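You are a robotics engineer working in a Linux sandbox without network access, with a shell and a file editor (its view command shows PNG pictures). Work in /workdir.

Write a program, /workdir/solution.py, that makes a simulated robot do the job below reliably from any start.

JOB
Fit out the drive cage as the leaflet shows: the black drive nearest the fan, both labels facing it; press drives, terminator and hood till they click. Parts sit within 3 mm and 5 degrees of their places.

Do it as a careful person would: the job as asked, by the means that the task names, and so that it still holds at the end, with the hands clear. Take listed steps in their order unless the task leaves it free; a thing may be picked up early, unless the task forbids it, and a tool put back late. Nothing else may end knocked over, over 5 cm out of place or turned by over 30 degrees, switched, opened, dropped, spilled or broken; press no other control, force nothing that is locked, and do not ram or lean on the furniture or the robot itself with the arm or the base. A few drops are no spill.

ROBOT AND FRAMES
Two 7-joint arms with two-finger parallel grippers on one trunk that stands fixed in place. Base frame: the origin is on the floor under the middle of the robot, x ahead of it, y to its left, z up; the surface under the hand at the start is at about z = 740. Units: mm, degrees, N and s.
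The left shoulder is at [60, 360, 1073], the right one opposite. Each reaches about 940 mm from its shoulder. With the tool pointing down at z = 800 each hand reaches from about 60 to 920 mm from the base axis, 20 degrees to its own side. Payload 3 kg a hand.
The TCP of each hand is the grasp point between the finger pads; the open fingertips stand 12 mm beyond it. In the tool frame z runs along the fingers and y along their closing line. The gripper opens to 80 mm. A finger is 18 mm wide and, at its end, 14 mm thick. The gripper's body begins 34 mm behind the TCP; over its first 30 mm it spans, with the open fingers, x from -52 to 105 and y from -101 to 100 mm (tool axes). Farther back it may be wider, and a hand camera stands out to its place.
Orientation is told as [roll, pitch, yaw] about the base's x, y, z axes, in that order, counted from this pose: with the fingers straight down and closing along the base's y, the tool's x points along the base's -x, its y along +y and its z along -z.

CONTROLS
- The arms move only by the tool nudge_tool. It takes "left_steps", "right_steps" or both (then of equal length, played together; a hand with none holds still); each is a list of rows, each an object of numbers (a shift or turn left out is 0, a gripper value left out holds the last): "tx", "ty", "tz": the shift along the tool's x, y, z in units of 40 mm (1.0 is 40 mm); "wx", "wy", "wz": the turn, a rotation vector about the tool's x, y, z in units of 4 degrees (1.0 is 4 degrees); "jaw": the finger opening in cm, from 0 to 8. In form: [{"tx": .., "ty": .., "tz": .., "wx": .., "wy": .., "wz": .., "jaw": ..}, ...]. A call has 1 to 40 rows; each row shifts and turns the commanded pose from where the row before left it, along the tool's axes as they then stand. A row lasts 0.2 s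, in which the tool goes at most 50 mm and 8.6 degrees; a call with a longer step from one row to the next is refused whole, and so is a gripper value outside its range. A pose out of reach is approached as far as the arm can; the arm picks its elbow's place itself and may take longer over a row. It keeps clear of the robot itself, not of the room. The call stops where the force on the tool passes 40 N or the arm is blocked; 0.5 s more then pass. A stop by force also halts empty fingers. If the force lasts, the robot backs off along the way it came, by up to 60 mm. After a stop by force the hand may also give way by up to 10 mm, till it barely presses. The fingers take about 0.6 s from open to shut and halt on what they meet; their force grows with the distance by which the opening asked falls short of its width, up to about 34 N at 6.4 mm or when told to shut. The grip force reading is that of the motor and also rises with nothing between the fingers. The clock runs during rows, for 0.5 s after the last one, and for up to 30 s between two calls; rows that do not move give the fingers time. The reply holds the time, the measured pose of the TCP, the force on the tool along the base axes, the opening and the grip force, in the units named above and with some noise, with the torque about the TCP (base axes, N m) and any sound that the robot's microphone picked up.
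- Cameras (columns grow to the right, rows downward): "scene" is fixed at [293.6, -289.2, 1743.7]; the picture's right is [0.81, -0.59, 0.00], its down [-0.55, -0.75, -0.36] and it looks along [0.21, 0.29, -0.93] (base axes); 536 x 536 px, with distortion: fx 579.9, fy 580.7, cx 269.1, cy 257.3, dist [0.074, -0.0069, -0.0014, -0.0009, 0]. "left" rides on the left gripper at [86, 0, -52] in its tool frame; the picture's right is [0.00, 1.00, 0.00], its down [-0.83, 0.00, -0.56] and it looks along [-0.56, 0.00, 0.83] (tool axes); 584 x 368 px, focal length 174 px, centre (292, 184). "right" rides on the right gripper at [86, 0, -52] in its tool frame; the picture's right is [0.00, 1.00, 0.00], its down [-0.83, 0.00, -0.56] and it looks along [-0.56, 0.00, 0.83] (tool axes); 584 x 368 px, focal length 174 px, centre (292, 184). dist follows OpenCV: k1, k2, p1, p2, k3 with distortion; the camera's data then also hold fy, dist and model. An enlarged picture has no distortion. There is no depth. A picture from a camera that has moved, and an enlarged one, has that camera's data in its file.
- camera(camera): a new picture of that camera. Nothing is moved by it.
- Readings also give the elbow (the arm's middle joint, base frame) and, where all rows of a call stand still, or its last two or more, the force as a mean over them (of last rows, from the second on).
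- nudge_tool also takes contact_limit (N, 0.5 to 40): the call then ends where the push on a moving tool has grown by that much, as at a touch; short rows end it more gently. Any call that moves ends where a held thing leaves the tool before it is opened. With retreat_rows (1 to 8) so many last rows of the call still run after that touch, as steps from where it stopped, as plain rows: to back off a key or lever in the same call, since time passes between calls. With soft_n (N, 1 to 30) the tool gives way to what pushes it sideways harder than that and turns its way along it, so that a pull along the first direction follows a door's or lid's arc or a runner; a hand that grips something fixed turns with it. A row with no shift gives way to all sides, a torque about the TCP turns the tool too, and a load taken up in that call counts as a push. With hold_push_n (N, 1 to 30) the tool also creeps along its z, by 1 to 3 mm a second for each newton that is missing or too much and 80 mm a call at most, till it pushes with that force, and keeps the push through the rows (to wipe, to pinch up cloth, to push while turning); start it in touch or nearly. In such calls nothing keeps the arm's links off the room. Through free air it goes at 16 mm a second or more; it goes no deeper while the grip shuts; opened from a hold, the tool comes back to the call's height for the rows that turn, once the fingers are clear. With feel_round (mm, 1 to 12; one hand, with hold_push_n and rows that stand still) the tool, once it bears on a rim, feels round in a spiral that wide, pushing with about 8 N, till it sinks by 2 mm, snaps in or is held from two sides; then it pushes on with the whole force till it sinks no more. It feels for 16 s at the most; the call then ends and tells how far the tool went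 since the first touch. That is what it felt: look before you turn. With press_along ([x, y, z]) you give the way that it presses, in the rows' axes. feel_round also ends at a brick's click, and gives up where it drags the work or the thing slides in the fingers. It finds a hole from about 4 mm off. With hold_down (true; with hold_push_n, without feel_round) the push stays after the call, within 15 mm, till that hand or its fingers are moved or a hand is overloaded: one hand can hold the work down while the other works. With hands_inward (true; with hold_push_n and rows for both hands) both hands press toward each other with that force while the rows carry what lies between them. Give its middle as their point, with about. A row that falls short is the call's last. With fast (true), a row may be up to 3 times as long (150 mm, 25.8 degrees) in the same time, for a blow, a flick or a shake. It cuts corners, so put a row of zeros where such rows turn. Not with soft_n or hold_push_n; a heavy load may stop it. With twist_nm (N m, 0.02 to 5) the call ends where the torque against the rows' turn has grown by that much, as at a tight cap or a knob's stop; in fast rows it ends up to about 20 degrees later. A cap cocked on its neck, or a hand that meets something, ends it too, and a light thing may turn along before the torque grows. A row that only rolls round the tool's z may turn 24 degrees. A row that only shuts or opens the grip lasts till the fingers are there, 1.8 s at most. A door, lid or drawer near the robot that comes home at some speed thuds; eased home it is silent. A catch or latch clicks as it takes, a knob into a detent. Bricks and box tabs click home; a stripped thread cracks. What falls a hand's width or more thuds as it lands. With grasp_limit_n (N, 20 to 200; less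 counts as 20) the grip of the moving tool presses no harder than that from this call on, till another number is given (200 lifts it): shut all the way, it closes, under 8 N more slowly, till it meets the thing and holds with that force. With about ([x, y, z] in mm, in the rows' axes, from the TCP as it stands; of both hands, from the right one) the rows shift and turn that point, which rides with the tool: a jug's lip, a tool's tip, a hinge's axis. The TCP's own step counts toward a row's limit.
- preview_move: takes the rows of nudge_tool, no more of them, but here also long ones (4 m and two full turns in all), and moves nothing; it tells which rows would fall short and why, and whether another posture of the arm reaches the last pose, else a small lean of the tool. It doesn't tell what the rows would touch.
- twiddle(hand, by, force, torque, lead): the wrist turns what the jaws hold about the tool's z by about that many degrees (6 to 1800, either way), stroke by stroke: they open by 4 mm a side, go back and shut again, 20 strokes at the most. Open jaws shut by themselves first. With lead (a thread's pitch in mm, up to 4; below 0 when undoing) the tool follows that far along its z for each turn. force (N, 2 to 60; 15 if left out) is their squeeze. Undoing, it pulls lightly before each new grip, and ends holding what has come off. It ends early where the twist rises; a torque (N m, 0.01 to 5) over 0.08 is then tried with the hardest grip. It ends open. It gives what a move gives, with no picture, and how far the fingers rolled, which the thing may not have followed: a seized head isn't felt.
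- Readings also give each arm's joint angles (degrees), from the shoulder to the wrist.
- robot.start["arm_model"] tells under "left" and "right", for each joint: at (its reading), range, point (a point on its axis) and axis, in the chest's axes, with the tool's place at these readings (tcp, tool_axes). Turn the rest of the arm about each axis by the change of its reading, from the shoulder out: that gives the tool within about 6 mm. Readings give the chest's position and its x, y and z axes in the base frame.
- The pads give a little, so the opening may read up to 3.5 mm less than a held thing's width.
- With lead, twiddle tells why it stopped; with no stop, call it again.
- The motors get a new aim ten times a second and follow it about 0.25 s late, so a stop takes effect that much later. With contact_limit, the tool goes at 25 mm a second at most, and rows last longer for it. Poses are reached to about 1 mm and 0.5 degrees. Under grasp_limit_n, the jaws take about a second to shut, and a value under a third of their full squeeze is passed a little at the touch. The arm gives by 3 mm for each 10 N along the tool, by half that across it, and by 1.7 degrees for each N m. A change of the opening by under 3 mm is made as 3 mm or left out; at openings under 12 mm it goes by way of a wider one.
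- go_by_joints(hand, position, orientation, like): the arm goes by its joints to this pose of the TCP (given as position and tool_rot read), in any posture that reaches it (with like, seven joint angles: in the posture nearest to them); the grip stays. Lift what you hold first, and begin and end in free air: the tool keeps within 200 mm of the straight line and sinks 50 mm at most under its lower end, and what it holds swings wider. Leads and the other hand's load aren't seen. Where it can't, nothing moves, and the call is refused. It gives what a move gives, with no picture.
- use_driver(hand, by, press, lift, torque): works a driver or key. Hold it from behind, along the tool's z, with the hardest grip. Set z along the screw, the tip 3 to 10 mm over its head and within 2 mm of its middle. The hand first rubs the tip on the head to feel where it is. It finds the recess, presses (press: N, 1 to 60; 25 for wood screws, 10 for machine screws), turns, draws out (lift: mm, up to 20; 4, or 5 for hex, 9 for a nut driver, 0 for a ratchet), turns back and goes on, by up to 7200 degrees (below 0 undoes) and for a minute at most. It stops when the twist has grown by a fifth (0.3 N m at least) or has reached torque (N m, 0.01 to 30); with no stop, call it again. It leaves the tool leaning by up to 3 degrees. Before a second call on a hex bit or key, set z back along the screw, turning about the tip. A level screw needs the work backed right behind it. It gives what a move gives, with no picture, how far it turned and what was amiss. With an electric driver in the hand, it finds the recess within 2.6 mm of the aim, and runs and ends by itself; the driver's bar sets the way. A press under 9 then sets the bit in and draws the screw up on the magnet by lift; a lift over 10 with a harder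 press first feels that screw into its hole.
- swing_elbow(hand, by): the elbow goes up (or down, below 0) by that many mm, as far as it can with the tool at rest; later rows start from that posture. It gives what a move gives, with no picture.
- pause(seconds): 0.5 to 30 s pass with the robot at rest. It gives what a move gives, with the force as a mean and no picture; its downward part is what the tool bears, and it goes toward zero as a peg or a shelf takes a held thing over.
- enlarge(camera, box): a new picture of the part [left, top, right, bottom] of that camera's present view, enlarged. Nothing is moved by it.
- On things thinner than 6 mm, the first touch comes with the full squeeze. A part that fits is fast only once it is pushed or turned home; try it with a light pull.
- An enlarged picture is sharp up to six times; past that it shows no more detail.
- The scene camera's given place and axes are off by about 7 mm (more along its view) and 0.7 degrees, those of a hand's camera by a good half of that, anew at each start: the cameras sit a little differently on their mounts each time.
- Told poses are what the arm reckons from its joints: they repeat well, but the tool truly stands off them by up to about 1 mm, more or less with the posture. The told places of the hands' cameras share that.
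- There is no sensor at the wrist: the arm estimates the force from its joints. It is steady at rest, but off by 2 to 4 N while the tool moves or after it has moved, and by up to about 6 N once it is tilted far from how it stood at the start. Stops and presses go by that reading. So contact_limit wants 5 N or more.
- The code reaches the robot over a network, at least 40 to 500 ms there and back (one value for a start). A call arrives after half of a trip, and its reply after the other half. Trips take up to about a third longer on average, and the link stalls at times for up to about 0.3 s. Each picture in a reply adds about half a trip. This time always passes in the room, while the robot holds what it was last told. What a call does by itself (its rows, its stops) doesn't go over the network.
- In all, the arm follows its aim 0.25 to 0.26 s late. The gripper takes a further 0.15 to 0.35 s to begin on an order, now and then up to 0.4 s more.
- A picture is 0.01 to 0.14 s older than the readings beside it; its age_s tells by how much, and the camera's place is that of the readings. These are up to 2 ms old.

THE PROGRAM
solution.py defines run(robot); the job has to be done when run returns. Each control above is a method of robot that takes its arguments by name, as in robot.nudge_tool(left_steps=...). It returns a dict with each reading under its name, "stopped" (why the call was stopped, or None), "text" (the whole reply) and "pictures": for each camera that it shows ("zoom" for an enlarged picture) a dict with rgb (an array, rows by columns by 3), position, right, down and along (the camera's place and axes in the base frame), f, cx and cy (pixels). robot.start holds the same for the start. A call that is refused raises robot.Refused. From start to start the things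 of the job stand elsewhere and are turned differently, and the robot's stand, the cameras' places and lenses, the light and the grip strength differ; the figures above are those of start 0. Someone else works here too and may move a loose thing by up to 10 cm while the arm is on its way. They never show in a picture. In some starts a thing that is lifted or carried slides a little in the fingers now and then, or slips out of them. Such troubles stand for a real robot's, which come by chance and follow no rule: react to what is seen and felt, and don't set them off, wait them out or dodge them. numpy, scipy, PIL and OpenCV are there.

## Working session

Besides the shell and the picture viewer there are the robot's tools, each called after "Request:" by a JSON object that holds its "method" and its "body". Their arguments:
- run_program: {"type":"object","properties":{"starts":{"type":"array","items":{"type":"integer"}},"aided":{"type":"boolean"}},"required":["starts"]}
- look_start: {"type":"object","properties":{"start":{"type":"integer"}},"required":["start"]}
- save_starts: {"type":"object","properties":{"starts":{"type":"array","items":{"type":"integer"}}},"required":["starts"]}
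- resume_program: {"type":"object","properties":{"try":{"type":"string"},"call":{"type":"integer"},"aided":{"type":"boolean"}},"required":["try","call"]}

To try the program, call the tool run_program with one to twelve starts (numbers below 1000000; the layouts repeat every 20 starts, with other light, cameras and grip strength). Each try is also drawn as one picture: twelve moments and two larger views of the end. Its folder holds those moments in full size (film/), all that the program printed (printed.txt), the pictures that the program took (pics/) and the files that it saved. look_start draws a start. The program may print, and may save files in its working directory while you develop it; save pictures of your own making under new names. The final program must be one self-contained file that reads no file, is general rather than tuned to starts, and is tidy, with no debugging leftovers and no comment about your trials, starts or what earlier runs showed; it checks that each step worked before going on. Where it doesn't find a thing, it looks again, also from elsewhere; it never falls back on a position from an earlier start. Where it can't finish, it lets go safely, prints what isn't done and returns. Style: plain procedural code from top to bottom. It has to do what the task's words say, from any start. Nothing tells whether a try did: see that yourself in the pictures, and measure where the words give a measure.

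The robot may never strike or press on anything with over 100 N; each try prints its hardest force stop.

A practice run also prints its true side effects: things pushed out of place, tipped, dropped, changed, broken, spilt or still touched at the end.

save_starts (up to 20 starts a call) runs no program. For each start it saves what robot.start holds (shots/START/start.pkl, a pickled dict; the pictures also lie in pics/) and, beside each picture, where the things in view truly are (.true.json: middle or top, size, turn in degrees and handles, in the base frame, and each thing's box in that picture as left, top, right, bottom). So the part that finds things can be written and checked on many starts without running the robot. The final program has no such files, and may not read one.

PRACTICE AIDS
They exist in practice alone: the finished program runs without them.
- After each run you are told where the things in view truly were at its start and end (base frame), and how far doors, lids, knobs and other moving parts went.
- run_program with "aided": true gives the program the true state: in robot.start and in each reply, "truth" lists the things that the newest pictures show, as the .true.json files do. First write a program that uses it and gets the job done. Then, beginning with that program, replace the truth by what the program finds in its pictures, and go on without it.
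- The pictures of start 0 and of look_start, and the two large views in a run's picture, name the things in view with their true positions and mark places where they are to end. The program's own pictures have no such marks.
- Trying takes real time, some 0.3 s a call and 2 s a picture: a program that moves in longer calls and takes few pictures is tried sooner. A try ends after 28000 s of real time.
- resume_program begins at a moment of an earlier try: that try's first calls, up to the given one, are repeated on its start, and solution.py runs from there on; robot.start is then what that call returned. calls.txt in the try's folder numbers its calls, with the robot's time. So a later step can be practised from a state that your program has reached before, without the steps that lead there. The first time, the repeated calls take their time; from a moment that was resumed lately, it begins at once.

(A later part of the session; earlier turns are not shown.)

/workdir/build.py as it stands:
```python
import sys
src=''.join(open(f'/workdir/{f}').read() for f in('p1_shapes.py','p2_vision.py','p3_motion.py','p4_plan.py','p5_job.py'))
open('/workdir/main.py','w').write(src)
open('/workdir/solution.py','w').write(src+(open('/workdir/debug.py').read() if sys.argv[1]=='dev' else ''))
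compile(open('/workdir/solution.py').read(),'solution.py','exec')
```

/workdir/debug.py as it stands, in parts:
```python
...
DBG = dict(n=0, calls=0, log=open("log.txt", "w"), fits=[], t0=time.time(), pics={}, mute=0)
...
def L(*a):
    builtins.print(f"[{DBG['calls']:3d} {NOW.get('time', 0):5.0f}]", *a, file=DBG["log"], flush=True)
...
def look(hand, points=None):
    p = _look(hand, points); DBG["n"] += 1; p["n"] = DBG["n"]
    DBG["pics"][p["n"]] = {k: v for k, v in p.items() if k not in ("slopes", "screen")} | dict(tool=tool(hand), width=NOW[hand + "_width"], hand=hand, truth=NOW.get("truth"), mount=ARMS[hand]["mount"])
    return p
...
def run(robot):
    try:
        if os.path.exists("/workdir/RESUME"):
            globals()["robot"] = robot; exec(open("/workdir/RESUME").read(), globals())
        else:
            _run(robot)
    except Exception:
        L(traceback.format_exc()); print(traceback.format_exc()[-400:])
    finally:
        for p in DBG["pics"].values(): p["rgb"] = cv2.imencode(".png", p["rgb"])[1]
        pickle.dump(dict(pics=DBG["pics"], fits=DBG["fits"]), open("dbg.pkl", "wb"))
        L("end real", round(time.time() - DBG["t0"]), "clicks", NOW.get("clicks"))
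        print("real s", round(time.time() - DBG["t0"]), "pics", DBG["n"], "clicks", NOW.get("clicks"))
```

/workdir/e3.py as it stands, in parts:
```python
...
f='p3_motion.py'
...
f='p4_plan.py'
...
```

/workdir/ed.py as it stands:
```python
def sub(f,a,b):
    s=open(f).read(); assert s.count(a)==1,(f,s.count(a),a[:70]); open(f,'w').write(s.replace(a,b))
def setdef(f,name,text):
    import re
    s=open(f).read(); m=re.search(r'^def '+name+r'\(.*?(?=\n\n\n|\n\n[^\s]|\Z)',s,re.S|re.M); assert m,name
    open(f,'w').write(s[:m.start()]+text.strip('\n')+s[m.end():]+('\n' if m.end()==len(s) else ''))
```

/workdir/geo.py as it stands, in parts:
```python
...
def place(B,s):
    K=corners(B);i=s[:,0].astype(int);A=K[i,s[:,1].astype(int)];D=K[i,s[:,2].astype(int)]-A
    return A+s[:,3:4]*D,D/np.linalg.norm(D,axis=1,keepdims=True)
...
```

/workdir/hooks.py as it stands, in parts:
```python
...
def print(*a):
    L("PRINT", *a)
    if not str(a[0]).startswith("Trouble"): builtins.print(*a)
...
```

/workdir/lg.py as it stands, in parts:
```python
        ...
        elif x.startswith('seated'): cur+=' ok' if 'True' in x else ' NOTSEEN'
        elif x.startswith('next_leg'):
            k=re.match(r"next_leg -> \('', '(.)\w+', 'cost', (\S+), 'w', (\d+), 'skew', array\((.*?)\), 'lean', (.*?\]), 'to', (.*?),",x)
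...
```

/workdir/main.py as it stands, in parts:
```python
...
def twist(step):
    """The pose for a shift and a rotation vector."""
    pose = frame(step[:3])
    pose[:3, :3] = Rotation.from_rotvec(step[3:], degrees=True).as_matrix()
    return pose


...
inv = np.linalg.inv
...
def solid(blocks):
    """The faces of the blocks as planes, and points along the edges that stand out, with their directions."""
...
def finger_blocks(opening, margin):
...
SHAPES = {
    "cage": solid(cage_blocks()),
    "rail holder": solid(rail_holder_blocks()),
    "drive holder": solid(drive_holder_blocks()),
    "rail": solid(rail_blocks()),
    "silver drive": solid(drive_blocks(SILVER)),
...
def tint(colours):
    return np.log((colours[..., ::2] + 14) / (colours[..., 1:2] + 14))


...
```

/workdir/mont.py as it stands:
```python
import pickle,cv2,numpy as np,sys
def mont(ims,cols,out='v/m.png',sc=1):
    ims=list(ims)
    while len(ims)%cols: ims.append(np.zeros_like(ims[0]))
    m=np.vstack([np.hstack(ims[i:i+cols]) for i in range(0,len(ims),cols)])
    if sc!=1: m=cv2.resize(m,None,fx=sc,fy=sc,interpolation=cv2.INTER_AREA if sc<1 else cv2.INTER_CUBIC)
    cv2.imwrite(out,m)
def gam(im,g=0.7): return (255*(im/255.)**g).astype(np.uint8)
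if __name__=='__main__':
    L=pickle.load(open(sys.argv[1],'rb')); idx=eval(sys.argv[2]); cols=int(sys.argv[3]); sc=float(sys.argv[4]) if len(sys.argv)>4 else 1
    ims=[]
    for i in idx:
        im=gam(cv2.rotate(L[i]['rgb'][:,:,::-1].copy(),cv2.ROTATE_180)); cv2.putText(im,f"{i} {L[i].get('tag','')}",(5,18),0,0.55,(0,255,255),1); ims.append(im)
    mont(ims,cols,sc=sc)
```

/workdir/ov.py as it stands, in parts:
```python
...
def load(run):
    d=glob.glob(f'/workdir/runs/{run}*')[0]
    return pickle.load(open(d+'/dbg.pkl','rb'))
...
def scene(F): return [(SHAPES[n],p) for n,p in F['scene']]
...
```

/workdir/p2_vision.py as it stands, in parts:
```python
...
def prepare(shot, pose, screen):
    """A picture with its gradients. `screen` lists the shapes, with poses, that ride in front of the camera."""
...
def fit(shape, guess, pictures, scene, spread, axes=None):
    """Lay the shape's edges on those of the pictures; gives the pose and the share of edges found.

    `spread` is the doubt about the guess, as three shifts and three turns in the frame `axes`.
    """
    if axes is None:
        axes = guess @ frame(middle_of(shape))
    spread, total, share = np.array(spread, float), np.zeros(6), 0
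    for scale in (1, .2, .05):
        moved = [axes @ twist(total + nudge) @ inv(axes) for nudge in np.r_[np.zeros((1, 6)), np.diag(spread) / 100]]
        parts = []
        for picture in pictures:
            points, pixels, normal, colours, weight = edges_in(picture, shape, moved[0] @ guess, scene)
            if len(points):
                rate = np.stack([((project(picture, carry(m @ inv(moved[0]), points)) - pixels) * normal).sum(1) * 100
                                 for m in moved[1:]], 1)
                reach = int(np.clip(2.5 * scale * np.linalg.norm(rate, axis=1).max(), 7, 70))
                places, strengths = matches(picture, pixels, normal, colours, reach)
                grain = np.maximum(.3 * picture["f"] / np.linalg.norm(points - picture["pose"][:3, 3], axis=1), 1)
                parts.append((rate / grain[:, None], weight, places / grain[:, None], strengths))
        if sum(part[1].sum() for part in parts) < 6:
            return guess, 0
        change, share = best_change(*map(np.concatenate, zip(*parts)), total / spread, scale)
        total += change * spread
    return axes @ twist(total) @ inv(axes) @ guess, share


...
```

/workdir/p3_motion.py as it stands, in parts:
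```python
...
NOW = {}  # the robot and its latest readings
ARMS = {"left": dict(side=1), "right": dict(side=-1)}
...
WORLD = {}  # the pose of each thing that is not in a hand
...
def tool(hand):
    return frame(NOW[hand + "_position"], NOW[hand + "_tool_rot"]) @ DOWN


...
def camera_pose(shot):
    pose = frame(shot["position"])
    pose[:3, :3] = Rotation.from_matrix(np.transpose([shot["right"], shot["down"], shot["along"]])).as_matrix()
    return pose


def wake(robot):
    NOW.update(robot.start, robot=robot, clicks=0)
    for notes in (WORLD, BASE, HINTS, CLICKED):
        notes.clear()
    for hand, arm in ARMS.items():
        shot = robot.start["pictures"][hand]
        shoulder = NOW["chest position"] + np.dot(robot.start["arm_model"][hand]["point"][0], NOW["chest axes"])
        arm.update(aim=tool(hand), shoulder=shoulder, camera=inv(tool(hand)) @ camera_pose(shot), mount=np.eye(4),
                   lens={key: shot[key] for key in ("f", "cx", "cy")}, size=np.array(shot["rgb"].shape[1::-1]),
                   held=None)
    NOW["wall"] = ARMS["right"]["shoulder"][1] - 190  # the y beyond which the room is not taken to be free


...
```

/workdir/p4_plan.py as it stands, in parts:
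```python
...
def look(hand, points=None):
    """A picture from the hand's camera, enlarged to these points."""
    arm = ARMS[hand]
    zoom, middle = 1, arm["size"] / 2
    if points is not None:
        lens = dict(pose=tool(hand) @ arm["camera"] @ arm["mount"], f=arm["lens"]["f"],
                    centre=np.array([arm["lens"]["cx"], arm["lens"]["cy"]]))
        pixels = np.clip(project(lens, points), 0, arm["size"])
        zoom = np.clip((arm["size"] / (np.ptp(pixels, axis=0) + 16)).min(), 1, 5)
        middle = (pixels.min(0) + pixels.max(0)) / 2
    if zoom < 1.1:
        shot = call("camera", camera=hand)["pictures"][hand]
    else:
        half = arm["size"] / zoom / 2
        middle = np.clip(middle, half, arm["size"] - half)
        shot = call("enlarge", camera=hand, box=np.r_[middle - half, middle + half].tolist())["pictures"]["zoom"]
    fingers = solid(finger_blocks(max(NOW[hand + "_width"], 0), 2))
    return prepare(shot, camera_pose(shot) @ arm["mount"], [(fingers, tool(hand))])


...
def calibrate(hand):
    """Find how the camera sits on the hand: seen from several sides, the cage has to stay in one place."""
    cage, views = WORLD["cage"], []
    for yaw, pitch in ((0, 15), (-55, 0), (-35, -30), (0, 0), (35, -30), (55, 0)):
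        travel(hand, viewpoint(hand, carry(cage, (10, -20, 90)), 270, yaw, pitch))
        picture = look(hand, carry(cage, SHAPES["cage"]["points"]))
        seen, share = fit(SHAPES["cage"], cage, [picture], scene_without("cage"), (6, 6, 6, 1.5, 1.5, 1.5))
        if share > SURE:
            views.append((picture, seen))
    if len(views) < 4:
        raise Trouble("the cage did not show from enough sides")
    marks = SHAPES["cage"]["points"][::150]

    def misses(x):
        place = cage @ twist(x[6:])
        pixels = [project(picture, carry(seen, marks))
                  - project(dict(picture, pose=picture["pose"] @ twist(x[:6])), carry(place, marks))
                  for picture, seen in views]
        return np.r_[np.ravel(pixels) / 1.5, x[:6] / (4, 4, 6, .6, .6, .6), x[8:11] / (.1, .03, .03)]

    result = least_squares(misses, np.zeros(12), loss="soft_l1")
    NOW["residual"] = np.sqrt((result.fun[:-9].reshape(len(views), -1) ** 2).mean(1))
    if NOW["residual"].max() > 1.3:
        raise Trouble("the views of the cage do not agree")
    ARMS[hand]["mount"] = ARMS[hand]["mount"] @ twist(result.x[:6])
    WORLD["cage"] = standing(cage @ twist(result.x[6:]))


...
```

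View /workdir/v/m.png

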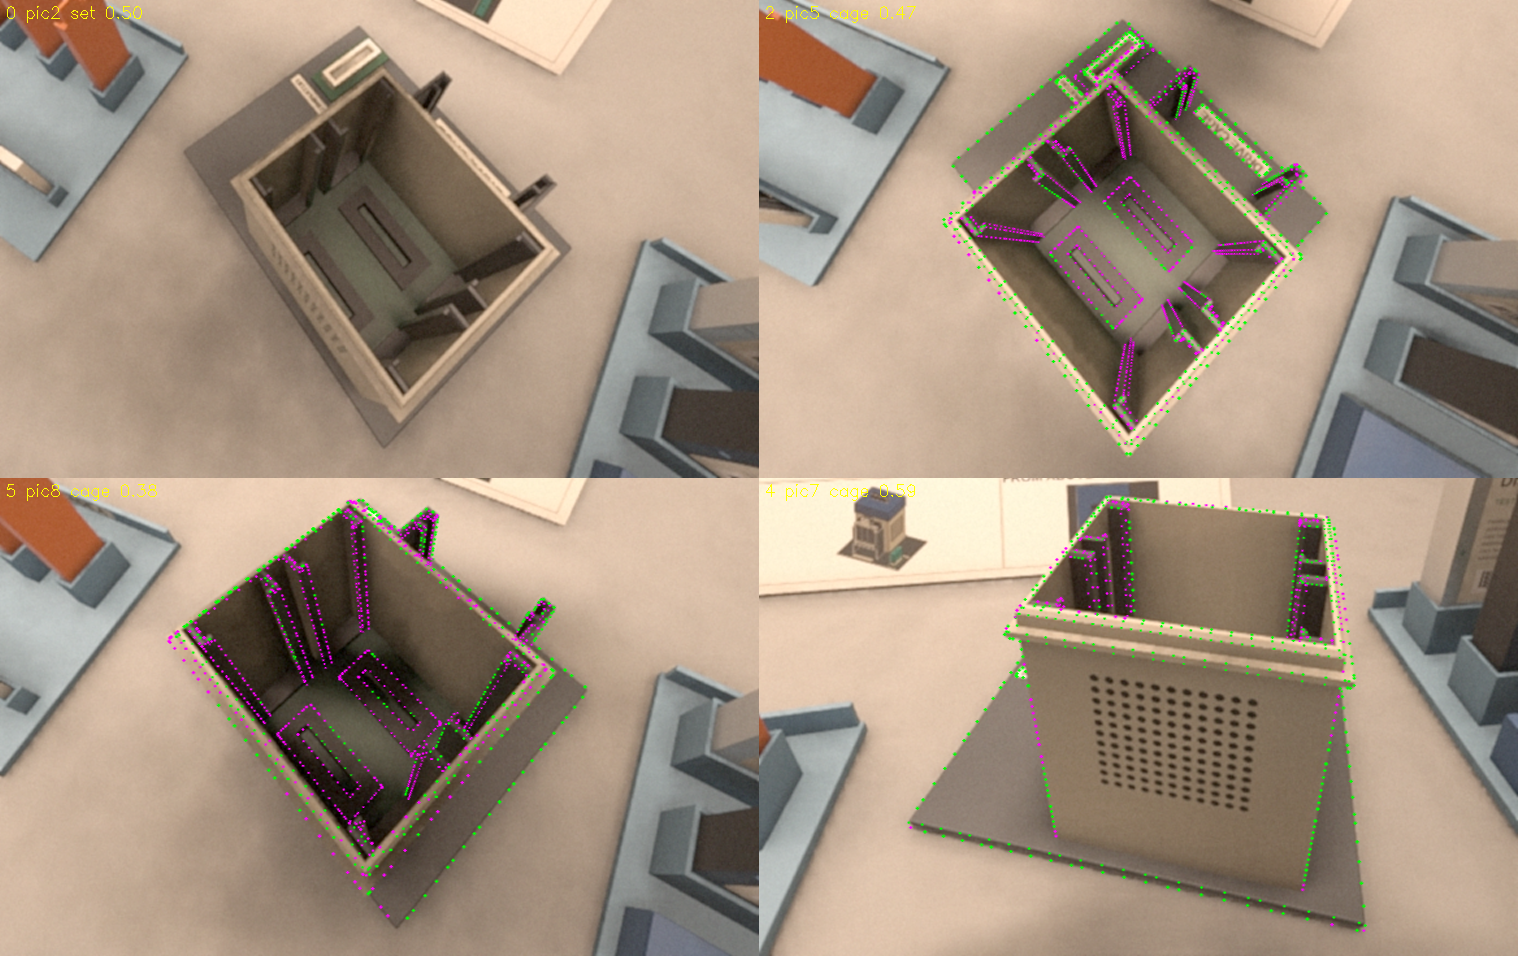

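```bash
cd /workdir && cat > q1.py <<'E'
from ov import *
import os
rows=[]
for d in sorted(glob.glob('/workdir/runs/0*')):
    r=d.split('/')[-1]
    if r[:3] not in('016','019','020','028') or not os.path.exists(d+'/dbg.pkl'): continue
    D=pickle.load(open(d+'/dbg.pkl','rb'))
    for h in('left','right'):
        F=[f for f in D['fits'] if f['who']=='calibrate' and D['pics'][f['pics'][0]]['hand']==h]
        if not F: continue
        n=min(k for k,p in D['pics'].items() if p['hand']==h)
        def g(n):
            im=cv2.imdecode(D['pics'][n]['rgb'],1).astype(np.float32);b=cv2.GaussianBlur(im,(0,0),.8)
            s=[cv2.Sobel(b,-1,*a,scale=1/8) for a in((1,0),(0,1))];gr=np.sqrt((s[0]**2+s[1]**2).mean(2))
            return np.percentile(gr,35),np.percentile(gr,99.5),np.median(im.reshape(-1,3),0),np.median(tint(b).reshape(-1,2),0)
        a=g(n);z=g(F[0]['pics'][0])
        others=[f['share'] for f in D['fits'] if f['who'] in('measure','base_stands','seated') and D['pics'][f['pics'][0]]['hand']==h and f['share']>0]
        rows.append((np.mean([f['share'] for f in F]),r,h,a[0],z[0],z[1],a[2].round(),a[3].round(2),np.percentile(others,10) if others else 0))
rows.sort(key=lambda r:r[0])
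for r in rows[:22]+rows[-6:]: print('%.2f %s %5s grain %.2f zoomgrain %.2f sharp %.1f'%r[:6],r[6],r[7],'%.2f'%r[8])
print(len(rows))
E
export OMP_NUM_THREADS=1; python3 q1.py
```

```text
0.49 028_start80 right grain 0.85 zoomgrain 0.89 sharp 35.5 [179. 143. 116.] [ 0.18 -0.19] 0.00
0.64 028_start85 right grain 1.04 zoomgrain 1.08 sharp 39.9 [128. 119. 107.] [ 0.04 -0.1 ] 0.55
0.64 020_start71 right grain 0.96 zoomgrain 1.07 sharp 46.3 [149. 139. 127.] [ 0.04 -0.09] 0.54
0.64 016_start29  left grain 0.67 zoomgrain 0.74 sharp 35.0 [112. 117. 108.] [-0.03 -0.07] 0.59
0.64 020_start62 right grain 0.59 zoomgrain 0.61 sharp 30.6 [127. 115. 101.] [ 0.09 -0.1 ] 0.57
0.64 020_start61  left grain 0.66 zoomgrain 0.74 sharp 35.2 [128. 125. 110.] [ 0.02 -0.08] 0.60
0.65 016_start32 right grain 0.96 zoomgrain 0.93 sharp 42.6 [121. 113. 102.] [ 0.04 -0.07] 0.55
0.65 016_start31  left grain 0.62 zoomgrain 0.69 sharp 36.6 [132. 123. 111.] [ 0.07 -0.06] 0.63
0.66 028_start91  left grain 0.99 zoomgrain 0.98 sharp 34.2 [102. 100.  92.] [ 0.03 -0.05] 0.68
0.66 019_start43  left grain 0.53 zoomgrain 0.64 sharp 36.4 [125. 126. 123.] [ 0.01 -0.04] 0.72
0.66 020_start65 right grain 0.60 zoomgrain 0.62 sharp 36.3 [143. 135. 116.] [ 0.04 -0.13] 0.60
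0.66 020_start76 right grain 0.81 zoomgrain 0.89 sharp 46.1 [160. 148. 131.] [ 0.04 -0.09] 0.54
0.66 020_start60 right grain 0.67 zoomgrain 0.71 sharp 40.4 [148. 141. 126.] [ 0.04 -0.07] 0.64
0.66 019_start41 right grain 0.87 zoomgrain 0.84 sharp 33.4 [111. 109. 102.] [ 0.02 -0.03] 0.58
0.67 019_start42 right grain 0.57 zoomgrain 0.67 sharp 38.7 [129. 125. 111.] [ 0.03 -0.08] 0.61
0.68 016_start23 right grain 0.91 zoomgrain 0.96 sharp 48.1 [127. 114. 100.] [ 0.08 -0.1 ] 0.67
0.68 028_start88  left grain 0.83 zoomgrain 0.90 sharp 38.7 [112. 113. 105.] [-0.01 -0.06] 0.58
0.68 016_start26 right grain 0.62 zoomgrain 0.76 sharp 46.2 [148. 142. 123.] [ 0.02 -0.1 ] 0.60
0.68 028_start91 right grain 0.92 zoomgrain 0.93 sharp 39.5 [138. 129. 115.] [ 0.06 -0.08] 0.59
0.68 019_start50  left grain 0.84 zoomgrain 0.87 sharp 43.7 [131. 125. 110.] [ 0.04 -0.1 ] 0.58
0.68 028_start82 right grain 0.83 zoomgrain 0.85 sharp 40.5 [121. 115. 107.] [ 0.04 -0.05] 0.59
0.69 016_start24 right grain 0.57 zoomgrain 0.66 sharp 38.3 [126. 124. 110.] [ 0.01 -0.06] 0.58
0.75 016_start24  left grain 0.97 zoomgrain 0.97 sharp 42.8 [129. 123. 111.] [ 0.04 -0.09] 0.69
0.76 028_start90  left grain 0.59 zoomgrain 0.70 sharp 52.2 [131. 125. 115.] [ 0.03 -0.08] 0.70
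0.76 019_start45  left grain 0.55 zoomgrain 0.53 sharp 56.5 [146. 135. 117.] [ 0.04 -0.09] 0.74
0.77 020_start73  left grain 0.48 zoomgrain 0.58 sharp 45.6 [143. 138. 127.] [ 0.04 -0.05] 0.68
0.77 020_start64  left grain 0.65 zoomgrain 0.70 sharp 42.6 [109. 101.  90.] [ 0.05 -0.08] 0.73
0.78 028_start84  left grain 0.54 zoomgrain 0.64 sharp 51.4 [142. 141. 130.] [ 0.   -0.04] 0.75
89
```

```bash
cd /workdir && cat > q2.py <<'E'
from ov import *
import os
np.set_printoptions(precision=2,suppress=True,linewidth=200)
med=lambda im:np.median(tint(cv2.GaussianBlur(im.astype(np.float32),(0,0),.8)).reshape(-1,2),0)
for r in('028_start80','028_start85','020_start62','028_start88'):
    D=load(r);d=glob.glob(f'/workdir/runs/{r}*')[0]
    for h in('left','right'):
        st=[f for f in sorted(os.listdir(d+'/pics')) if h in f and f.endswith('png')][:1]
        T=np.array([med(cv2.imdecode(p['rgb'],1)) for p in D['pics'].values() if p['hand']==h])
        if len(T): print(r,h,st,st and med(cv2.imread(d+'/pics/'+st[0])[:,:,::-1]),'all: med',np.median(T,0),'first',T[:8].T.tolist().__repr__()[:0],T[:9].T.ravel())
for s in range(0,20):
    S=pickle.load(open(f'shots/{s}/start.pkl','rb'))['pictures'];print(s,*[med(S[c]['rgb']) for c in('left','right','scene')],end=' | ' if s%2==0 else '\n')
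E
export OMP_NUM_THREADS=1; python3 q2.py
```

```text
028_start80 right ['000_right.png'] [ 0.18 -0.19] all: med [ 0.17 -0.17] first  [ 0.18  0.17  0.18  0.17  0.17  0.17  0.17  0.17  0.17 -0.19 -0.17 -0.19 -0.17 -0.17 -0.17 -0.17 -0.17 -0.17]
028_start85 left ['000_left.png'] [ 0.   -0.07] all: med [-0.01 -0.05] first  [ 0.01 -0.01 -0.01 -0.01 -0.01 -0.01 -0.01 -0.01  0.01 -0.07 -0.05 -0.05 -0.05 -0.05 -0.05 -0.05 -0.05 -0.07]
028_start85 right ['000_right.png'] [ 0.04 -0.1 ] all: med [ 0.02 -0.08] first  [ 0.04  0.02  0.02  0.02  0.02  0.02  0.02  0.02  0.04 -0.1  -0.08 -0.07 -0.08 -0.08 -0.07 -0.07 -0.08 -0.1 ]
020_start62 left ['000_left.png'] [ 0.03 -0.07] all: med [ 0.02 -0.05] first  [ 0.04  0.02  0.02  0.02  0.02  0.02  0.02  0.02  0.05 -0.08 -0.05 -0.05 -0.06 -0.05 -0.05 -0.05 -0.05 -0.09]
020_start62 right ['000_right.png'] [ 0.09 -0.1 ] all: med [ 0.07 -0.07] first  [ 0.09  0.07  0.07  0.07  0.06  0.07  0.07  0.07  0.08 -0.1  -0.06 -0.06 -0.06 -0.06 -0.06 -0.07 -0.07 -0.09]
028_start88 left ['000_left.png'] [-0.01 -0.06] all: med [-0.03 -0.03] first  [-0.01 -0.03 -0.03 -0.03 -0.03 -0.03 -0.03 -0.03 -0.   -0.06 -0.03 -0.03 -0.04 -0.04 -0.03 -0.03 -0.03 -0.06]
028_start88 right ['000_right.png'] [ 0.   -0.05] all: med [-0.01 -0.03] first  [ 0.   -0.02 -0.02 -0.02 -0.02 -0.02 -0.01 -0.01  0.   -0.05 -0.03 -0.02 -0.03 -0.02 -0.03 -0.03 -0.03 -0.06]
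0 [ 0.02 -0.05] [ 0.07 -0.08] [ 0.03 -0.05] | 1 [ 0.   -0.09] [ 0.02 -0.11] [ 0.05 -0.11]
2 [-0.02 -0.02] [-0.04 -0.02] [-0.04 -0.01] | 3 [ 0.04 -0.05] [ 0.09 -0.1 ] [ 0.11 -0.12]
4 [ 0.   -0.06] [ 0.01 -0.05] [ 0.01 -0.07] | 5 [ 0.01 -0.06] [ 0.01 -0.09] [-0.02 -0.04]
6 [-0.   -0.04] [-0.01 -0.1 ] [ 0.   -0.02] | 7 [ 0.01 -0.02] [ 0.03 -0.07] [ 0.06 -0.06]
8 [-0.01 -0.09] [ 0.02 -0.09] [ 0.01 -0.06] | 9 [ 0.07 -0.12] [ 0.06 -0.11] [ 0.03 -0.06]
10 [ 0.   -0.04] [-0.   -0.05] [ 0.02 -0.06] | 11 [ 0.03 -0.06] [ 0.05 -0.07] [ 0.03 -0.07]
12 [ 0.04 -0.1 ] [ 0.01 -0.07] [ 0.07 -0.1 ] | 13 [-0.06 -0.01] [-0.   -0.05] [-0.01 -0.04]
14 [-0.01 -0.03] [ 0.02 -0.05] [ 0.04 -0.05] | 15 [ 0.01 -0.06] [ 0.02 -0.03] [ 0.   -0.05]
16 [-0.   -0.06] [-0.01 -0.05] [-0.01 -0.02] | 17 [ 0.04 -0.06] [ 0.04 -0.08] [ 0.07 -0.1 ]
18 [ 0.01 -0.04] [ 0.03 -0.05] [-0.01 -0.02] | 19 [ 0.04 -0.11] [ 0.05 -0.1 ] [ 0.03 -0.09]
```

```bash
cd /workdir && dmesg 2>/dev/null | tail -5; free -m; cat /sys/fs/cgroup/memory.events 2>/dev/null; cat /sys/fs/cgroup/memory.max /sys/fs/cgroup/memory.peak 2>/dev/null; tail -4 runs/028_start87/calls.txt; ls -la --time-style=full-iso runs/028_start87/{log.txt,calls.txt,state_323.pkl} runs/028_start86/log.txt; ls -la runs/028_start86/dbg.pkl; du -sh runs; df -h /workdir | tail -1
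```

```text
               total        used        free      shared  buff/cache   available
Mem:            3984         336         612          13        3270        3648
Swap:              0           0           0
327 617.9 s nudge_tool
328 618.1 s enlarge
329 622.9 s nudge_tool
330 623.0 s enlarge
-rw-r--r-- 1 agent agent 33486 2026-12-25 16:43:16.456844913 +0000 runs/028_start86/log.txt
-rw-r--r-- 1 agent agent  7220 1970-01-01 00:00:00.000000000 +0000 runs/028_start87/calls.txt
-rw-r--r-- 1 agent agent 30341 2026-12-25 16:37:33.889330694 +0000 runs/028_start87/log.txt
-rw-r--r-- 1 agent agent  5473 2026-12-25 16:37:28.056754501 +0000 runs/028_start87/state_323.pkl
-rw-r--r-- 1 agent agent 221110830 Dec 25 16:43 runs/028_start86/dbg.pkl
17G	runs
/dev/vda        252G   19G   63G  23% /
```

```bash
cd /workdir && rm -f runs/00[2-9]*/dbg.pkl runs/01[0-5]*/dbg.pkl && python3 - <<'E'
from ed import *
sub('debug.py','''{k: v for k, v in p.items() if k not in ("slopes", "screen")} | dict(''','''{k: v for k, v in p.items() if k not in ("slopes", "screen", "tint", "faint", "rgb")} | dict(rgb=cv2.imencode(".png", np.clip(p["rgb"], 0, 255).round().astype(np.uint8))[1], ''')
sub('debug.py','''        for p in DBG["pics"].values(): p["rgb"] = cv2.imencode(".png", p["rgb"])[1]
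''','')
sub('debug.py','''"clicks", NOW.get("clicks"))
        print("real s"''','''"clicks", NOW.get("clicks"), "MB", __import__("resource").getrusage(0).ru_maxrss // 1024)
        print("real s"''')
sub('p3_motion.py','''        arm.update(aim=tool(hand), shoulder=shoulder, camera=inv(tool(hand)) @ camera_pose(shot), mount=np.eye(4),
                   lens={key: shot[key] for key in ("f", "cx", "cy")}, size=np.array(shot["rgb"].shape[1::-1]),
                   held=None)
''','''        ground = np.median(shot["rgb"], (0, 1)) + 1  # mostly the grey table, so it tells the camera's colour cast
        arm.update(aim=tool(hand), shoulder=shoulder, camera=inv(tool(hand)) @ camera_pose(shot), mount=np.eye(4),
                   lens={key: shot[key] for key in ("f", "cx", "cy")}, size=np.array(shot["rgb"].shape[1::-1]),
                   balance=np.float32((1.02, 1, .94) * (ground[1] / ground)), clarity=.8, held=None)
''')
sub('p4_plan.py','''    return prepare(shot, camera_pose(shot) @ arm["mount"], [(fingers, tool(hand))])
''','''    picture = prepare(dict(shot, rgb=shot["rgb"] * arm["balance"]), camera_pose(shot) @ arm["mount"], [(fingers, tool(hand))])
    return dict(picture, clarity=arm["clarity"])
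''')
sub('p2_vision.py','''    return axes @ twist(total) @ inv(axes) @ guess, share
''','''    return axes @ twist(total) @ inv(axes) @ guess, share / np.mean([picture["clarity"] for picture in pictures])
''')
sub('p4_plan.py','''            views.append((picture, seen))
''','''            views.append((picture, seen))
            shares.append(share)
''')
sub('p4_plan.py','''    cage, views = WORLD["cage"], []
''','''    cage, views, shares = WORLD["cage"], [], []
''')
sub('p4_plan.py','''    ARMS[hand]["mount"] = ARMS[hand]["mount"] @ twist(result.x[:6])
''','''    ARMS[hand]["mount"] = ARMS[hand]["mount"] @ twist(result.x[:6])
    ARMS[hand]["clarity"] = min(ARMS[hand]["clarity"] * np.mean(shares) / .7, 1)
''')
sub('p4_plan.py','''"""Find how the camera sits on the hand: seen from several sides, the cage has to stay in one place."""''','''"""Find how the camera sits on the hand, by the cage as seen from several sides, and how clearly it shows edges."""''')
sub('ov.py',''',n=n)''',''',n=n,clarity=p.get('clarity',1))''')
E
grep -n "def prepare" -A9 p2_vision.py
cat > q3.py <<'E'
from ov import *
import os
for r,h in(('028_start80','right'),('020_start62','right'),('028_start88','left')):
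    D=load(r);d=glob.glob(f'/workdir/runs/{r}*')[0]
    g=np.median(cv2.imread(d+f'/pics/000_{h}.png')[:,:,::-1],(0,1))+1;bal=np.float32((1.02,1,.94)*(g[1]/g));out=[]
    for F in [f for f in D['fits'] if f['who']=='calibrate' and D['pics'][f['pics'][0]]['hand']==h][:6]:
        p=D['pics'][F['pics'][0]];shot=dict(rgb=cv2.imdecode(p['rgb'],1)*bal,f=p['f'],cx=p['centre'][0]+.5,cy=p['centre'][1]+.5)
        P=dict(prepare(shot,p['pose'],[(solid(finger_blocks(max(p['width'],0),2)),p['tool'])]),clarity=1)
        out.append(f"{F['share']:.2f}>{fit(SHAPES['cage'],F['guess'],[P],scene(F),F['spread'])[1]:.2f}")
    print(r,bal,out)
E
python3 build.py dev; export OMP_NUM_THREADS=1; python3 q3.py
```

```text
10:def prepare(shot, pose, screen):
11-    """A picture with its gradients. `screen` lists the shapes, with poses, that ride in front of the camera."""
12-    image = cv2.GaussianBlur(shot["rgb"].astype(np.float32), (0, 0), .8)
13-    slopes = [cv2.Sobel(image, -1, *axis, scale=1 / 8) for axis in ((1, 0), (0, 1))]
14-    grain = np.percentile(np.sqrt((slopes[0] ** 2 + slopes[1] ** 2).mean(2)), 35)
15-    faint = .008 * cv2.GaussianBlur(image.mean(2), (0, 0), 2) + 1.7 * np.float32(grain) + .1
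16-    return dict(rgb=shot["rgb"], slopes=slopes, faint=faint, tint=tint(image), pose=pose, screen=screen, f=shot["f"],
17-                centre=np.array([shot["cx"], shot["cy"]]) - .5, size=np.array(shot["rgb"].shape[1::-1]))
18-
19-
028_start80 [0.8271951 1.        1.1906667] ['0.47>0.64', '0.48>0.63', '0.59>0.72', '0.38>0.51', '0.55>0.70', '0.48>0.64']
020_start62 [0.9380357 1.        1.0757778] ['0.62>0.62', '0.63>0.63', '0.69>0.69', '0.63>0.63', '0.68>0.68', '0.62>0.63']
028_start88 [1.026892  1.        1.0857364] ['0.64>0.63', '0.69>0.69', '0.72>0.72', '0.63>0.63', '0.72>0.72', '0.66>0.66']
```

```bash
cd /workdir && cat >> hooks.py <<'E'
if os.path.exists("/workdir/DROPS"):
    _attempt = attempt; DBG["fails"] = {}
    def attempt(step, *a):
        if _attempt(step, *a): return True
        if a[0] in ARMS: return False
        DBG["fails"][a[0]] = DBG["fails"].get(a[0], 0) + 1
        if DBG["fails"][a[0]] >= 6 and "rail" not in a[0]: L("GIVEUP", a[0]); return True
        return False
E
python3 - <<'E'
from ed import *
sub('lg.py',"""        elif x.startswith('next_leg'):""","""        elif x.startswith('next_leg -> no way'): cur+=' NOWAY'
        elif x.startswith('drag ->'): cur+=' dragged'
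        elif x.startswith('GIVEUP'): cur+=' GIVEUP'
        elif x.startswith('next_leg'):""")
E
echo "['rail %d' % rng.integers(1,5), 'fan', 'filter', 'terminator', 'hood']" > DROPS; python3 build.py dev
```

```text
(no output)
```

Request:
{"method": "run_program", "body": {"starts": [80,87,92,93,94,95,96,97,98,99], "aided": true}}

```text
start 80: the program ran to its end; ended at 4402 s after 1426 calls; force stops 6, the hardest at 40 N; side effects: cage hood on the floor; picture: runs/029_start80/film.png
truly, at the start (base frame, mm): drive cage middle [627.0, -92.0, 812.0], turned 69.0 degrees; guide rail middle [594.0, 268.0, 823.0], turned 91.0 degrees; guide rail middle [595.0, 216.0, 823.0], turned 91.0 degrees; guide rail middle [596.0, 164.0, 823.0], turned -89.0 degrees; guide rail middle [597.0, 112.0, 823.0], turned -89.0 degrees; fan cassette middle [507.0, 240.0, 801.0], turned -89.0 degrees; dust filter middle [509.0, 136.0, 801.0], turned -89.0 degrees; silver disk drive middle [658.0, -334.0, 828.0], turned -93.0 degrees; black disk drive middle [598.0, -331.0, 828.0], turned -93.0 degrees; terminator middle [528.0, -429.0, 771.0], turned -93.0 degrees; cage hood middle [508.0, -326.0, 777.0], turned -93.0 degrees; rail holder middle [558.0, 189.0, 762.0], turned -89.0 degrees; drive holder middle [572.0, -359.0, 765.0], turned -93.0 degrees; drive cage leaflet middle [898.0, 25.0, 873.0], turned -92.0 degrees
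truly, at the end (base frame, mm): drive cage middle [627.0, -92.0, 812.0], turned 69.0 degrees; guide rail middle [630.0, -64.0, 833.0], turned 69.0 degrees; guide rail middle [547.0, -143.0, 833.0], turned -111.0 degrees; guide rail middle [583.0, -46.0, 833.0], turned 69.0 degrees; guide rail middle [593.0, -161.0, 833.0], turned -111.0 degrees; fan cassette middle [651.0, -128.0, 836.0], turned 69.0 degrees; dust filter middle [669.0, -134.0, 836.0], turned -111.0 degrees; silver disk drive middle [565.0, -95.0, 830.0], turned 69.0 degrees; black disk drive middle [612.0, -112.0, 830.0], turned 69.0 degrees; terminator middle [708.0, -34.0, 774.0], turned -111.0 degrees; cage hood middle [-267.0, 761.0, 27.0], turned 154.0 degrees; drive holder middle [572.0, -359.0, 765.0], turned -93.0 degrees
The cage is fitted out.
real s 4820 pics 313 clicks 3

start 87: the program ran to its end; ended at 2481 s after 999 calls; force stops 0; side effects: none; picture: runs/029_start87/film.png
truly, at the start (base frame, mm): drive cage middle [580.0, -42.0, 812.0], turned -99.0 degrees; guide rail middle [608.0, 318.0, 823.0], turned 90.0 degrees; guide rail middle [608.0, 266.0, 823.0], turned 90.0 degrees; guide rail middle [608.0, 214.0, 823.0], turned -90.0 degrees; guide rail middle [608.0, 162.0, 823.0], turned -90.0 degrees; fan cassette middle [481.0, 262.0, 801.0], turned 102.0 degrees; dust filter middle [520.0, 188.0, 801.0], turned -90.0 degrees; silver disk drive middle [664.0, -272.0, 828.0], turned -85.0 degrees; black disk drive middle [604.0, -277.0, 828.0], turned -85.0 degrees; terminator middle [549.0, -384.0, 771.0], turned -85.0 degrees; cage hood middle [458.0, -262.0, 775.0], turned 175.0 degrees; rail holder middle [570.0, 240.0, 762.0], turned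 -90.0 degrees; drive holder middle [582.0, -309.0, 765.0], turned -85.0 degrees
truly, at the end (base frame, mm): drive cage middle [580.0, -42.0, 812.0], turned -99.0 degrees; fan cassette middle [549.0, -12.0, 836.0], turned 81.0 degrees; dust filter middle [530.0, -9.0, 836.0], turned 81.0 degrees; terminator middle [513.0, -117.0, 775.0], turned 81.0 degrees; cage hood middle [615.0, -22.0, 904.0], turned 81.0 degrees; drive holder middle [584.0, -312.0, 765.0], turned -85.0 degrees
The cage is fitted out.
real s 2879 pics 226 clicks 4

start 92: the program ran to its end; ended at 2636 s after 912 calls; force stops 1, the hardest at 40 N; side effects: cage hood on the floor; picture: runs/029_start92/film.png
truly, at the start (base frame, mm): drive cage middle [712.0, -90.0, 812.0], turned 119.0 degrees; guide rail middle [718.0, 266.0, 823.0], turned 88.0 degrees; guide rail middle [716.0, 214.0, 823.0], turned 88.0 degrees; guide rail middle [714.0, 162.0, 823.0], turned -92.0 degrees; guide rail middle [712.0, 110.0, 823.0], turned -92.0 degrees; fan cassette middle [629.0, 243.0, 801.0], turned -92.0 degrees; dust filter middle [625.0, 139.0, 801.0], turned -92.0 degrees; silver disk drive middle [743.0, -316.0, 828.0], turned -87.0 degrees; black disk drive middle [683.0, -318.0, 828.0], turned -87.0 degrees; terminator middle [624.0, -423.0, 771.0], turned -87.0 degrees; cage hood middle [559.0, -319.0, 777.0], turned 161.0 degrees; rail holder middle [677.0, 189.0, 762.0], turned -92.0 degrees; drive holder middle [660.0, -350.0, 765.0], turned -87.0 degrees
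truly, at the end (base frame, mm): drive cage middle [712.0, -91.0, 812.0], turned 119.0 degrees; guide rail middle [693.0, -71.0, 833.0], turned 119.0 degrees; guide rail middle [649.0, -95.0, 833.0], turned 119.0 degrees; guide rail middle [743.0, -161.0, 833.0], turned -61.0 degrees; guide rail middle [699.0, -185.0, 833.0], turned -61.0 degrees; fan cassette middle [665.0, 240.0, 771.0], turned -91.0 degrees; dust filter middle [772.0, -85.0, 836.0], turned -61.0 degrees; silver disk drive middle [674.0, -140.0, 830.0], turned 119.0 degrees; black disk drive middle [718.0, -116.0, 830.0], turned 119.0 degrees; terminator middle [720.0, 9.0, 774.0], turned -61.0 degrees; cage hood middle [192.0, -332.0, 27.0], turned -145.0 degrees
The cage is fitted out.
real s 3302 pics 224 clicks 3

start 93: the program ran to its end; ended at 2283 s after 941 calls; force stops 0; side effects: cage terminator on the floor; cage hood on the floor; picture: runs/029_start93/film.png
truly, at the start (base frame, mm): drive cage middle [585.0, 55.0, 812.0], turned 94.0 degrees; guide rail middle [587.0, 417.0, 823.0], turned 78.0 degrees; guide rail middle [577.0, 366.0, 823.0], turned 78.0 degrees; guide rail middle [566.0, 315.0, 823.0], turned -102.0 degrees; guide rail middle [555.0, 264.0, 823.0], turned -102.0 degrees; fan cassette middle [496.0, 409.0, 801.0], turned -102.0 degrees; dust filter middle [474.0, 308.0, 801.0], turned -102.0 degrees; silver disk drive middle [653.0, -173.0, 828.0], turned -85.0 degrees; black disk drive middle [593.0, -179.0, 828.0], turned -85.0 degrees; terminator middle [539.0, -286.0, 771.0], turned -85.0 degrees; cage hood middle [446.0, -193.0, 777.0], turned -118.0 degrees; drive holder middle [572.0, -211.0, 765.0], turned -85.0 degrees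; rail holder middle [534.0, 348.0, 762.0], turned -102.0 degrees; drive cage leaflet middle [923.0, 118.0, 873.0], turned -100.0 degrees
truly, at the end (base frame, mm): drive cage middle [585.0, 55.0, 812.0], turned 94.0 degrees; guide rail middle [583.0, -22.0, 833.0], turned -86.0 degrees; guide rail middle [534.0, -25.0, 833.0], turned -86.0 degrees; guide rail middle [576.0, 81.0, 833.0], turned 94.0 degrees; guide rail middle [526.0, 78.0, 833.0], turned 94.0 degrees; fan cassette middle [622.0, 32.0, 836.0], turned -86.0 degrees; dust filter middle [641.0, 34.0, 836.0], turned -86.0 degrees; silver disk drive middle [530.0, 26.0, 830.0], turned 94.0 degrees; black disk drive middle [580.0, 30.0, 830.0], turned 94.0 degrees; terminator middle [-14.0, -393.0, 19.0], turned 97.0 degrees; drive holder middle [572.0, -211.0, 765.0], turned -85.0 degrees
The cage is fitted out.
real s 2709 pics 239 clicks 2

start 94: the program ran to its end; ended at 1682 s after 760 calls; force stops 1, the hardest at 40 N; side effects: none; picture: runs/029_start94/film.png
truly, at the start (base frame, mm): drive cage middle [579.0, -59.0, 812.0], turned 164.0 degrees; guide rail middle [587.0, 270.0, 823.0], turned 88.0 degrees; guide rail middle [586.0, 218.0, 823.0], turned 88.0 degrees; guide rail middle [584.0, 166.0, 823.0], turned -92.0 degrees; guide rail middle [583.0, 114.0, 823.0], turned -92.0 degrees; fan cassette middle [499.0, 246.0, 801.0], turned -92.0 degrees; dust filter middle [496.0, 142.0, 801.0], turned -92.0 degrees; silver disk drive middle [650.0, -324.0, 828.0], turned -88.0 degrees; black disk drive middle [591.0, -326.0, 828.0], turned -88.0 degrees; terminator middle [530.0, -430.0, 771.0], turned -88.0 degrees; cage hood middle [445.0, -301.0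, 774.0], turned 53.0 degrees; rail holder middle [547.0, 193.0, 762.0], turned -92.0 degrees; drive holder middle [568.0, -357.0, 765.0], turned -88.0 degrees; drive cage leaflet middle [917.0, -133.0, 873.0], turned -75.0 degrees
truly, at the end (base frame, mm): drive cage middle [579.0, -59.0, 812.0], turned 164.0 degrees; guide rail middle [551.0, -59.0, 833.0], turned 164.0 degrees; guide rail middle [538.0, -107.0, 833.0], turned 164.0 degrees; guide rail middle [636.0, -136.0, 833.0], turned -16.0 degrees; guide rail middle [650.0, -87.0, 833.0], turned -16.0 degrees; fan cassette middle [613.0, -32.0, 836.0], turned -16.0 degrees; dust filter middle [618.0, -13.0, 836.0], turned -16.0 degrees; silver disk drive middle [587.0, -121.0, 830.0], turned 164.0 degrees; black disk drive middle [601.0, -73.0, 830.0], turned 164.0 degrees; terminator middle [514.0, 17.0, 774.0], turned -16.0 degrees; cage hood middle [594.0, -97.0, 904.0], turned 164.0 degrees; drive holder middle [568.0, -357.0, 765.0], turned -88.0 degrees
The cage is fitted out.
real s 1873 pics 166 clicks 4

start 95: the program ran to its end; ended at 950 s after 352 calls; force stops 0; side effects: none; picture: runs/029_start95/film.png
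truly, at the start (base frame, mm): drive cage middle [590.0, 28.0, 812.0], turned -19.0 degrees; guide rail middle [617.0, 359.0, 823.0], turned 70.0 degrees; guide rail middle [599.0, 311.0, 823.0], turned 70.0 degrees; guide rail middle [581.0, 262.0, 823.0], turned -110.0 degrees; guide rail middle [563.0, 213.0, 823.0], turned -110.0 degrees; fan cassette middle [563.0, 369.0, 801.0], turned 78.0 degrees; dust filter middle [490.0, 268.0, 801.0], turned -110.0 degrees; silver disk drive middle [660.0, -206.0, 828.0], turned -83.0 degrees; black disk drive middle [600.0, -213.0, 828.0], turned -83.0 degrees; terminator middle [548.0, -321.0, 771.0], turned -83.0 degrees; cage hood middle [511.0, -223.0, 777.0], turned -83.0 degrees; drive holder middle [580.0, -245.0, 765.0], turned -83.0 degrees; rail holder middle [555.0, 299.0, 762.0], turned -110.0 degrees; drive cage leaflet middle [903.0, -37.0, 873.0], turned -80.0 degrees
truly, at the end (base frame, mm): drive cage middle [588.0, 31.0, 812.0], turned -17.0 degrees; guide rail middle [616.0, 31.0, 833.0], turned -17.0 degrees; guide rail middle [630.0, 78.0, 833.0], turned -16.0 degrees; guide rail middle [574.0, 64.0, 811.0], turned -16.0 degrees; guide rail middle [517.0, 59.0, 833.0], turned 164.0 degrees; fan cassette middle [570.0, 381.0, 801.0], turned 81.0 degrees; dust filter middle [501.0, 277.0, 801.0], turned -108.0 degrees; silver disk drive middle [660.0, -206.0, 828.0], turned -83.0 degrees; black disk drive middle [600.0, -213.0, 828.0], turned -83.0 degrees; terminator middle [548.0, -321.0, 771.0], turned -83.0 degrees; cage hood middle [511.0, -223.0, 777.0], turned -83.0 degrees; drive holder middle [580.0, -245.0, 765.0], turned -83.0 degrees
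Not done: rail 4, silver drive, black drive, fan, filter, terminator, hood.
real s 1017 pics 98 clicks 0

start 96: the program ran to its end; ended at 2077 s after 910 calls; force stops 0; side effects: none; picture: runs/029_start96/film.png
truly, at the start (base frame, mm): drive cage middle [559.0, -39.0, 812.0], turned 122.0 degrees; guide rail middle [557.0, 310.0, 823.0], turned 87.0 degrees; guide rail middle [555.0, 258.0, 823.0], turned 87.0 degrees; guide rail middle [553.0, 206.0, 823.0], turned -93.0 degrees; guide rail middle [550.0, 154.0, 823.0], turned -93.0 degrees; fan cassette middle [468.0, 288.0, 801.0], turned -93.0 degrees; dust filter middle [464.0, 184.0, 801.0], turned -93.0 degrees; silver disk drive middle [605.0, -269.0, 828.0], turned -85.0 degrees; black disk drive middle [545.0, -274.0, 828.0], turned -85.0 degrees; terminator middle [490.0, -382.0, 771.0], turned -85.0 degrees; cage hood middle [455.0, -283.0, 777.0], turned -85.0 degrees; drive holder middle [524.0, -306.0, 765.0], turned -85.0 degrees; rail holder middle [516.0, 234.0, 762.0], turned -93.0 degrees; drive cage leaflet middle [874.0, -47.0, 873.0], turned -91.0 degrees
truly, at the end (base frame, mm): drive cage middle [492.0, -27.0, 812.0], turned 119.0 degrees; guide rail middle [523.0, -97.0, 833.0], turned -61.0 degrees; guide rail middle [480.0, -122.0, 833.0], turned -61.0 degrees; guide rail middle [474.0, -8.0, 833.0], turned 119.0 degrees; guide rail middle [429.0, -32.0, 833.0], turned 119.0 degrees; fan cassette middle [536.0, -32.0, 836.0], turned 119.0 degrees; dust filter middle [553.0, -22.0, 836.0], turned -61.0 degrees; silver disk drive middle [455.0, -77.0, 830.0], turned 119.0 degrees; black disk drive middle [498.0, -53.0, 830.0], turned 119.0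 degrees; terminator middle [500.0, 72.0, 775.0], turned 119.0 degrees; cage hood middle [477.0, -65.0, 904.0], turned -61.0 degrees; drive holder middle [523.0, -307.0, 765.0], turned -85.0 degrees
The cage is fitted out.
real s 2232 pics 191 clicks 4

start 97: the program ran to its end; ended at 2475 s after 1018 calls; force stops 0; side effects: none; picture: runs/029_start97/film.png
truly, at the start (base frame, mm): drive cage middle [541.0, -72.0, 812.0], turned -98.0 degrees; guide rail middle [540.0, 270.0, 823.0], turned 88.0 degrees; guide rail middle [538.0, 218.0, 823.0], turned 88.0 degrees; guide rail middle [536.0, 166.0, 823.0], turned -92.0 degrees; guide rail middle [534.0, 114.0, 823.0], turned -92.0 degrees; fan cassette middle [451.0, 247.0, 801.0], turned -92.0 degrees; dust filter middle [447.0, 143.0, 801.0], turned -92.0 degrees; silver disk drive middle [618.0, -339.0, 828.0], turned -93.0 degrees; black disk drive middle [558.0, -335.0, 828.0], turned -93.0 degrees; terminator middle [489.0, -434.0, 771.0], turned -93.0 degrees; cage hood middle [436.0, -280.0, 775.0], turned 179.0 degrees; rail holder middle [499.0, 193.0, 762.0], turned -92.0 degrees; drive holder middle [532.0, -364.0, 765.0], turned -93.0 degrees; drive cage leaflet middle [851.0, -72.0, 873.0], turned -81.0 degrees
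truly, at the end (base frame, mm): drive cage middle [541.0, -72.0, 812.0], turned -98.0 degrees; guide rail middle [544.0, -99.0, 833.0], turned -98.0 degrees; fan cassette middle [509.0, -43.0, 836.0], turned -98.0 degrees; dust filter middle [459.0, 443.0, 780.0], turned 86.0 degrees; cage hood middle [576.0, -52.0, 904.0], turned 82.0 degrees; drive holder middle [532.0, -364.0, 765.0], turned -93.0 degrees
The cage is fitted out.
real s 2620 pics 249 clicks 3

start 98: the program ran to its end; ended at 3558 s after 1315 calls; force stops 0; side effects: cage filter on the floor; cage hood was dropped, not set down; picture: runs/029_start98/film.png
truly, at the start (base frame, mm): drive cage middle [612.0, -25.0, 812.0], turned 156.0 degrees; guide rail middle [584.0, 311.0, 823.0], turned 81.0 degrees; guide rail middle [576.0, 260.0, 823.0], turned 81.0 degrees; guide rail middle [568.0, 209.0, 823.0], turned -99.0 degrees; guide rail middle [560.0, 157.0, 823.0], turned -99.0 degrees; fan cassette middle [493.0, 299.0, 801.0], turned -99.0 degrees; dust filter middle [477.0, 197.0, 801.0], turned -99.0 degrees; silver disk drive middle [664.0, -271.0, 828.0], turned -91.0 degrees; black disk drive middle [604.0, -270.0, 828.0], turned -91.0 degrees; terminator middle [538.0, -371.0, 771.0], turned -91.0 degrees; cage hood middle [446.0, -278.0, 776.0], turned -97.0 degrees; rail holder middle [535.0, 240.0, 762.0], turned -99.0 degrees; drive holder middle [580.0, -300.0, 765.0], turned -91.0 degrees
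truly, at the end (base frame, mm): drive cage middle [612.0, -25.0, 812.0], turned 156.0 degrees; guide rail middle [679.0, -63.0, 833.0], turned -24.0 degrees; guide rail middle [564.0, -65.0, 833.0], turned 156.0 degrees; guide rail middle [585.0, -20.0, 833.0], turned 156.0 degrees; guide rail middle [658.0, -108.0, 833.0], turned -25.0 degrees; fan cassette middle [649.0, -2.0, 836.0], turned 156.0 degrees; dust filter middle [537.0, 28.0, 3.0], turned -38.0 degrees; silver disk drive middle [611.0, -87.0, 830.0], turned 156.0 degrees; black disk drive middle [632.0, -41.0, 830.0], turned 156.0 degrees; terminator middle [557.0, 61.0, 775.0], turned 156.0 degrees; cage hood middle [546.0, -578.0, 767.0], turned 125.0 degrees; drive holder middle [580.0, -300.0, 765.0], turned -91.0 degrees
The cage is fitted out.
real s 4109 pics 336 clicks 3

start 99: the program ran to its end; ended at 826 s after 317 calls; force stops 0; side effects: none; picture: runs/029_start99/film.png
truly, at the start (base frame, mm): drive cage middle [698.0, -92.0, 812.0], turned 104.0 degrees; guide rail middle [693.0, 268.0, 823.0], turned 77.0 degrees; guide rail middle [682.0, 217.0, 823.0], turned 77.0 degrees; guide rail middle [670.0, 166.0, 823.0], turned -103.0 degrees; guide rail middle [659.0, 115.0, 823.0], turned -103.0 degrees; fan cassette middle [602.0, 262.0, 801.0], turned -103.0 degrees; dust filter middle [579.0, 160.0, 801.0], turned -103.0 degrees; silver disk drive middle [741.0, -322.0, 828.0], turned -94.0 degrees; black disk drive middle [681.0, -318.0, 828.0], turned -94.0 degrees; terminator middle [610.0, -415.0, 771.0], turned -94.0 degrees; cage hood middle [552.0, -322.0, 777.0], turned -173.0 degrees; rail holder middle [639.0, 200.0, 762.0], turned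 -103.0 degrees; drive holder middle [655.0, -346.0, 765.0], turned -94.0 degrees
truly, at the end (base frame, mm): drive cage middle [698.0, -92.0, 812.0], turned 104.0 degrees; guide rail middle [684.0, -68.0, 833.0], turned 104.0 degrees; guide rail middle [636.0, -79.0, 833.0], turned 104.0 degrees; guide rail middle [661.0, -179.0, 833.0], turned -76.0 degrees; guide rail middle [710.0, -167.0, 833.0], turned -76.0 degrees; fan cassette middle [602.0, 262.0, 801.0], turned -103.0 degrees; dust filter middle [579.0, 160.0, 801.0], turned -103.0 degrees; silver disk drive middle [741.0, -322.0, 828.0], turned -94.0 degrees; black disk drive middle [681.0, -318.0, 828.0], turned -94.0 degrees; terminator middle [610.0, -415.0, 771.0], turned -94.0 degrees; cage hood middle [552.0, -322.0, 777.0], turned -173.0 degrees
Not done: rail 1, silver drive, black drive, fan, filter, terminator, hood.
real s 934 pics 97 clicks 0
```

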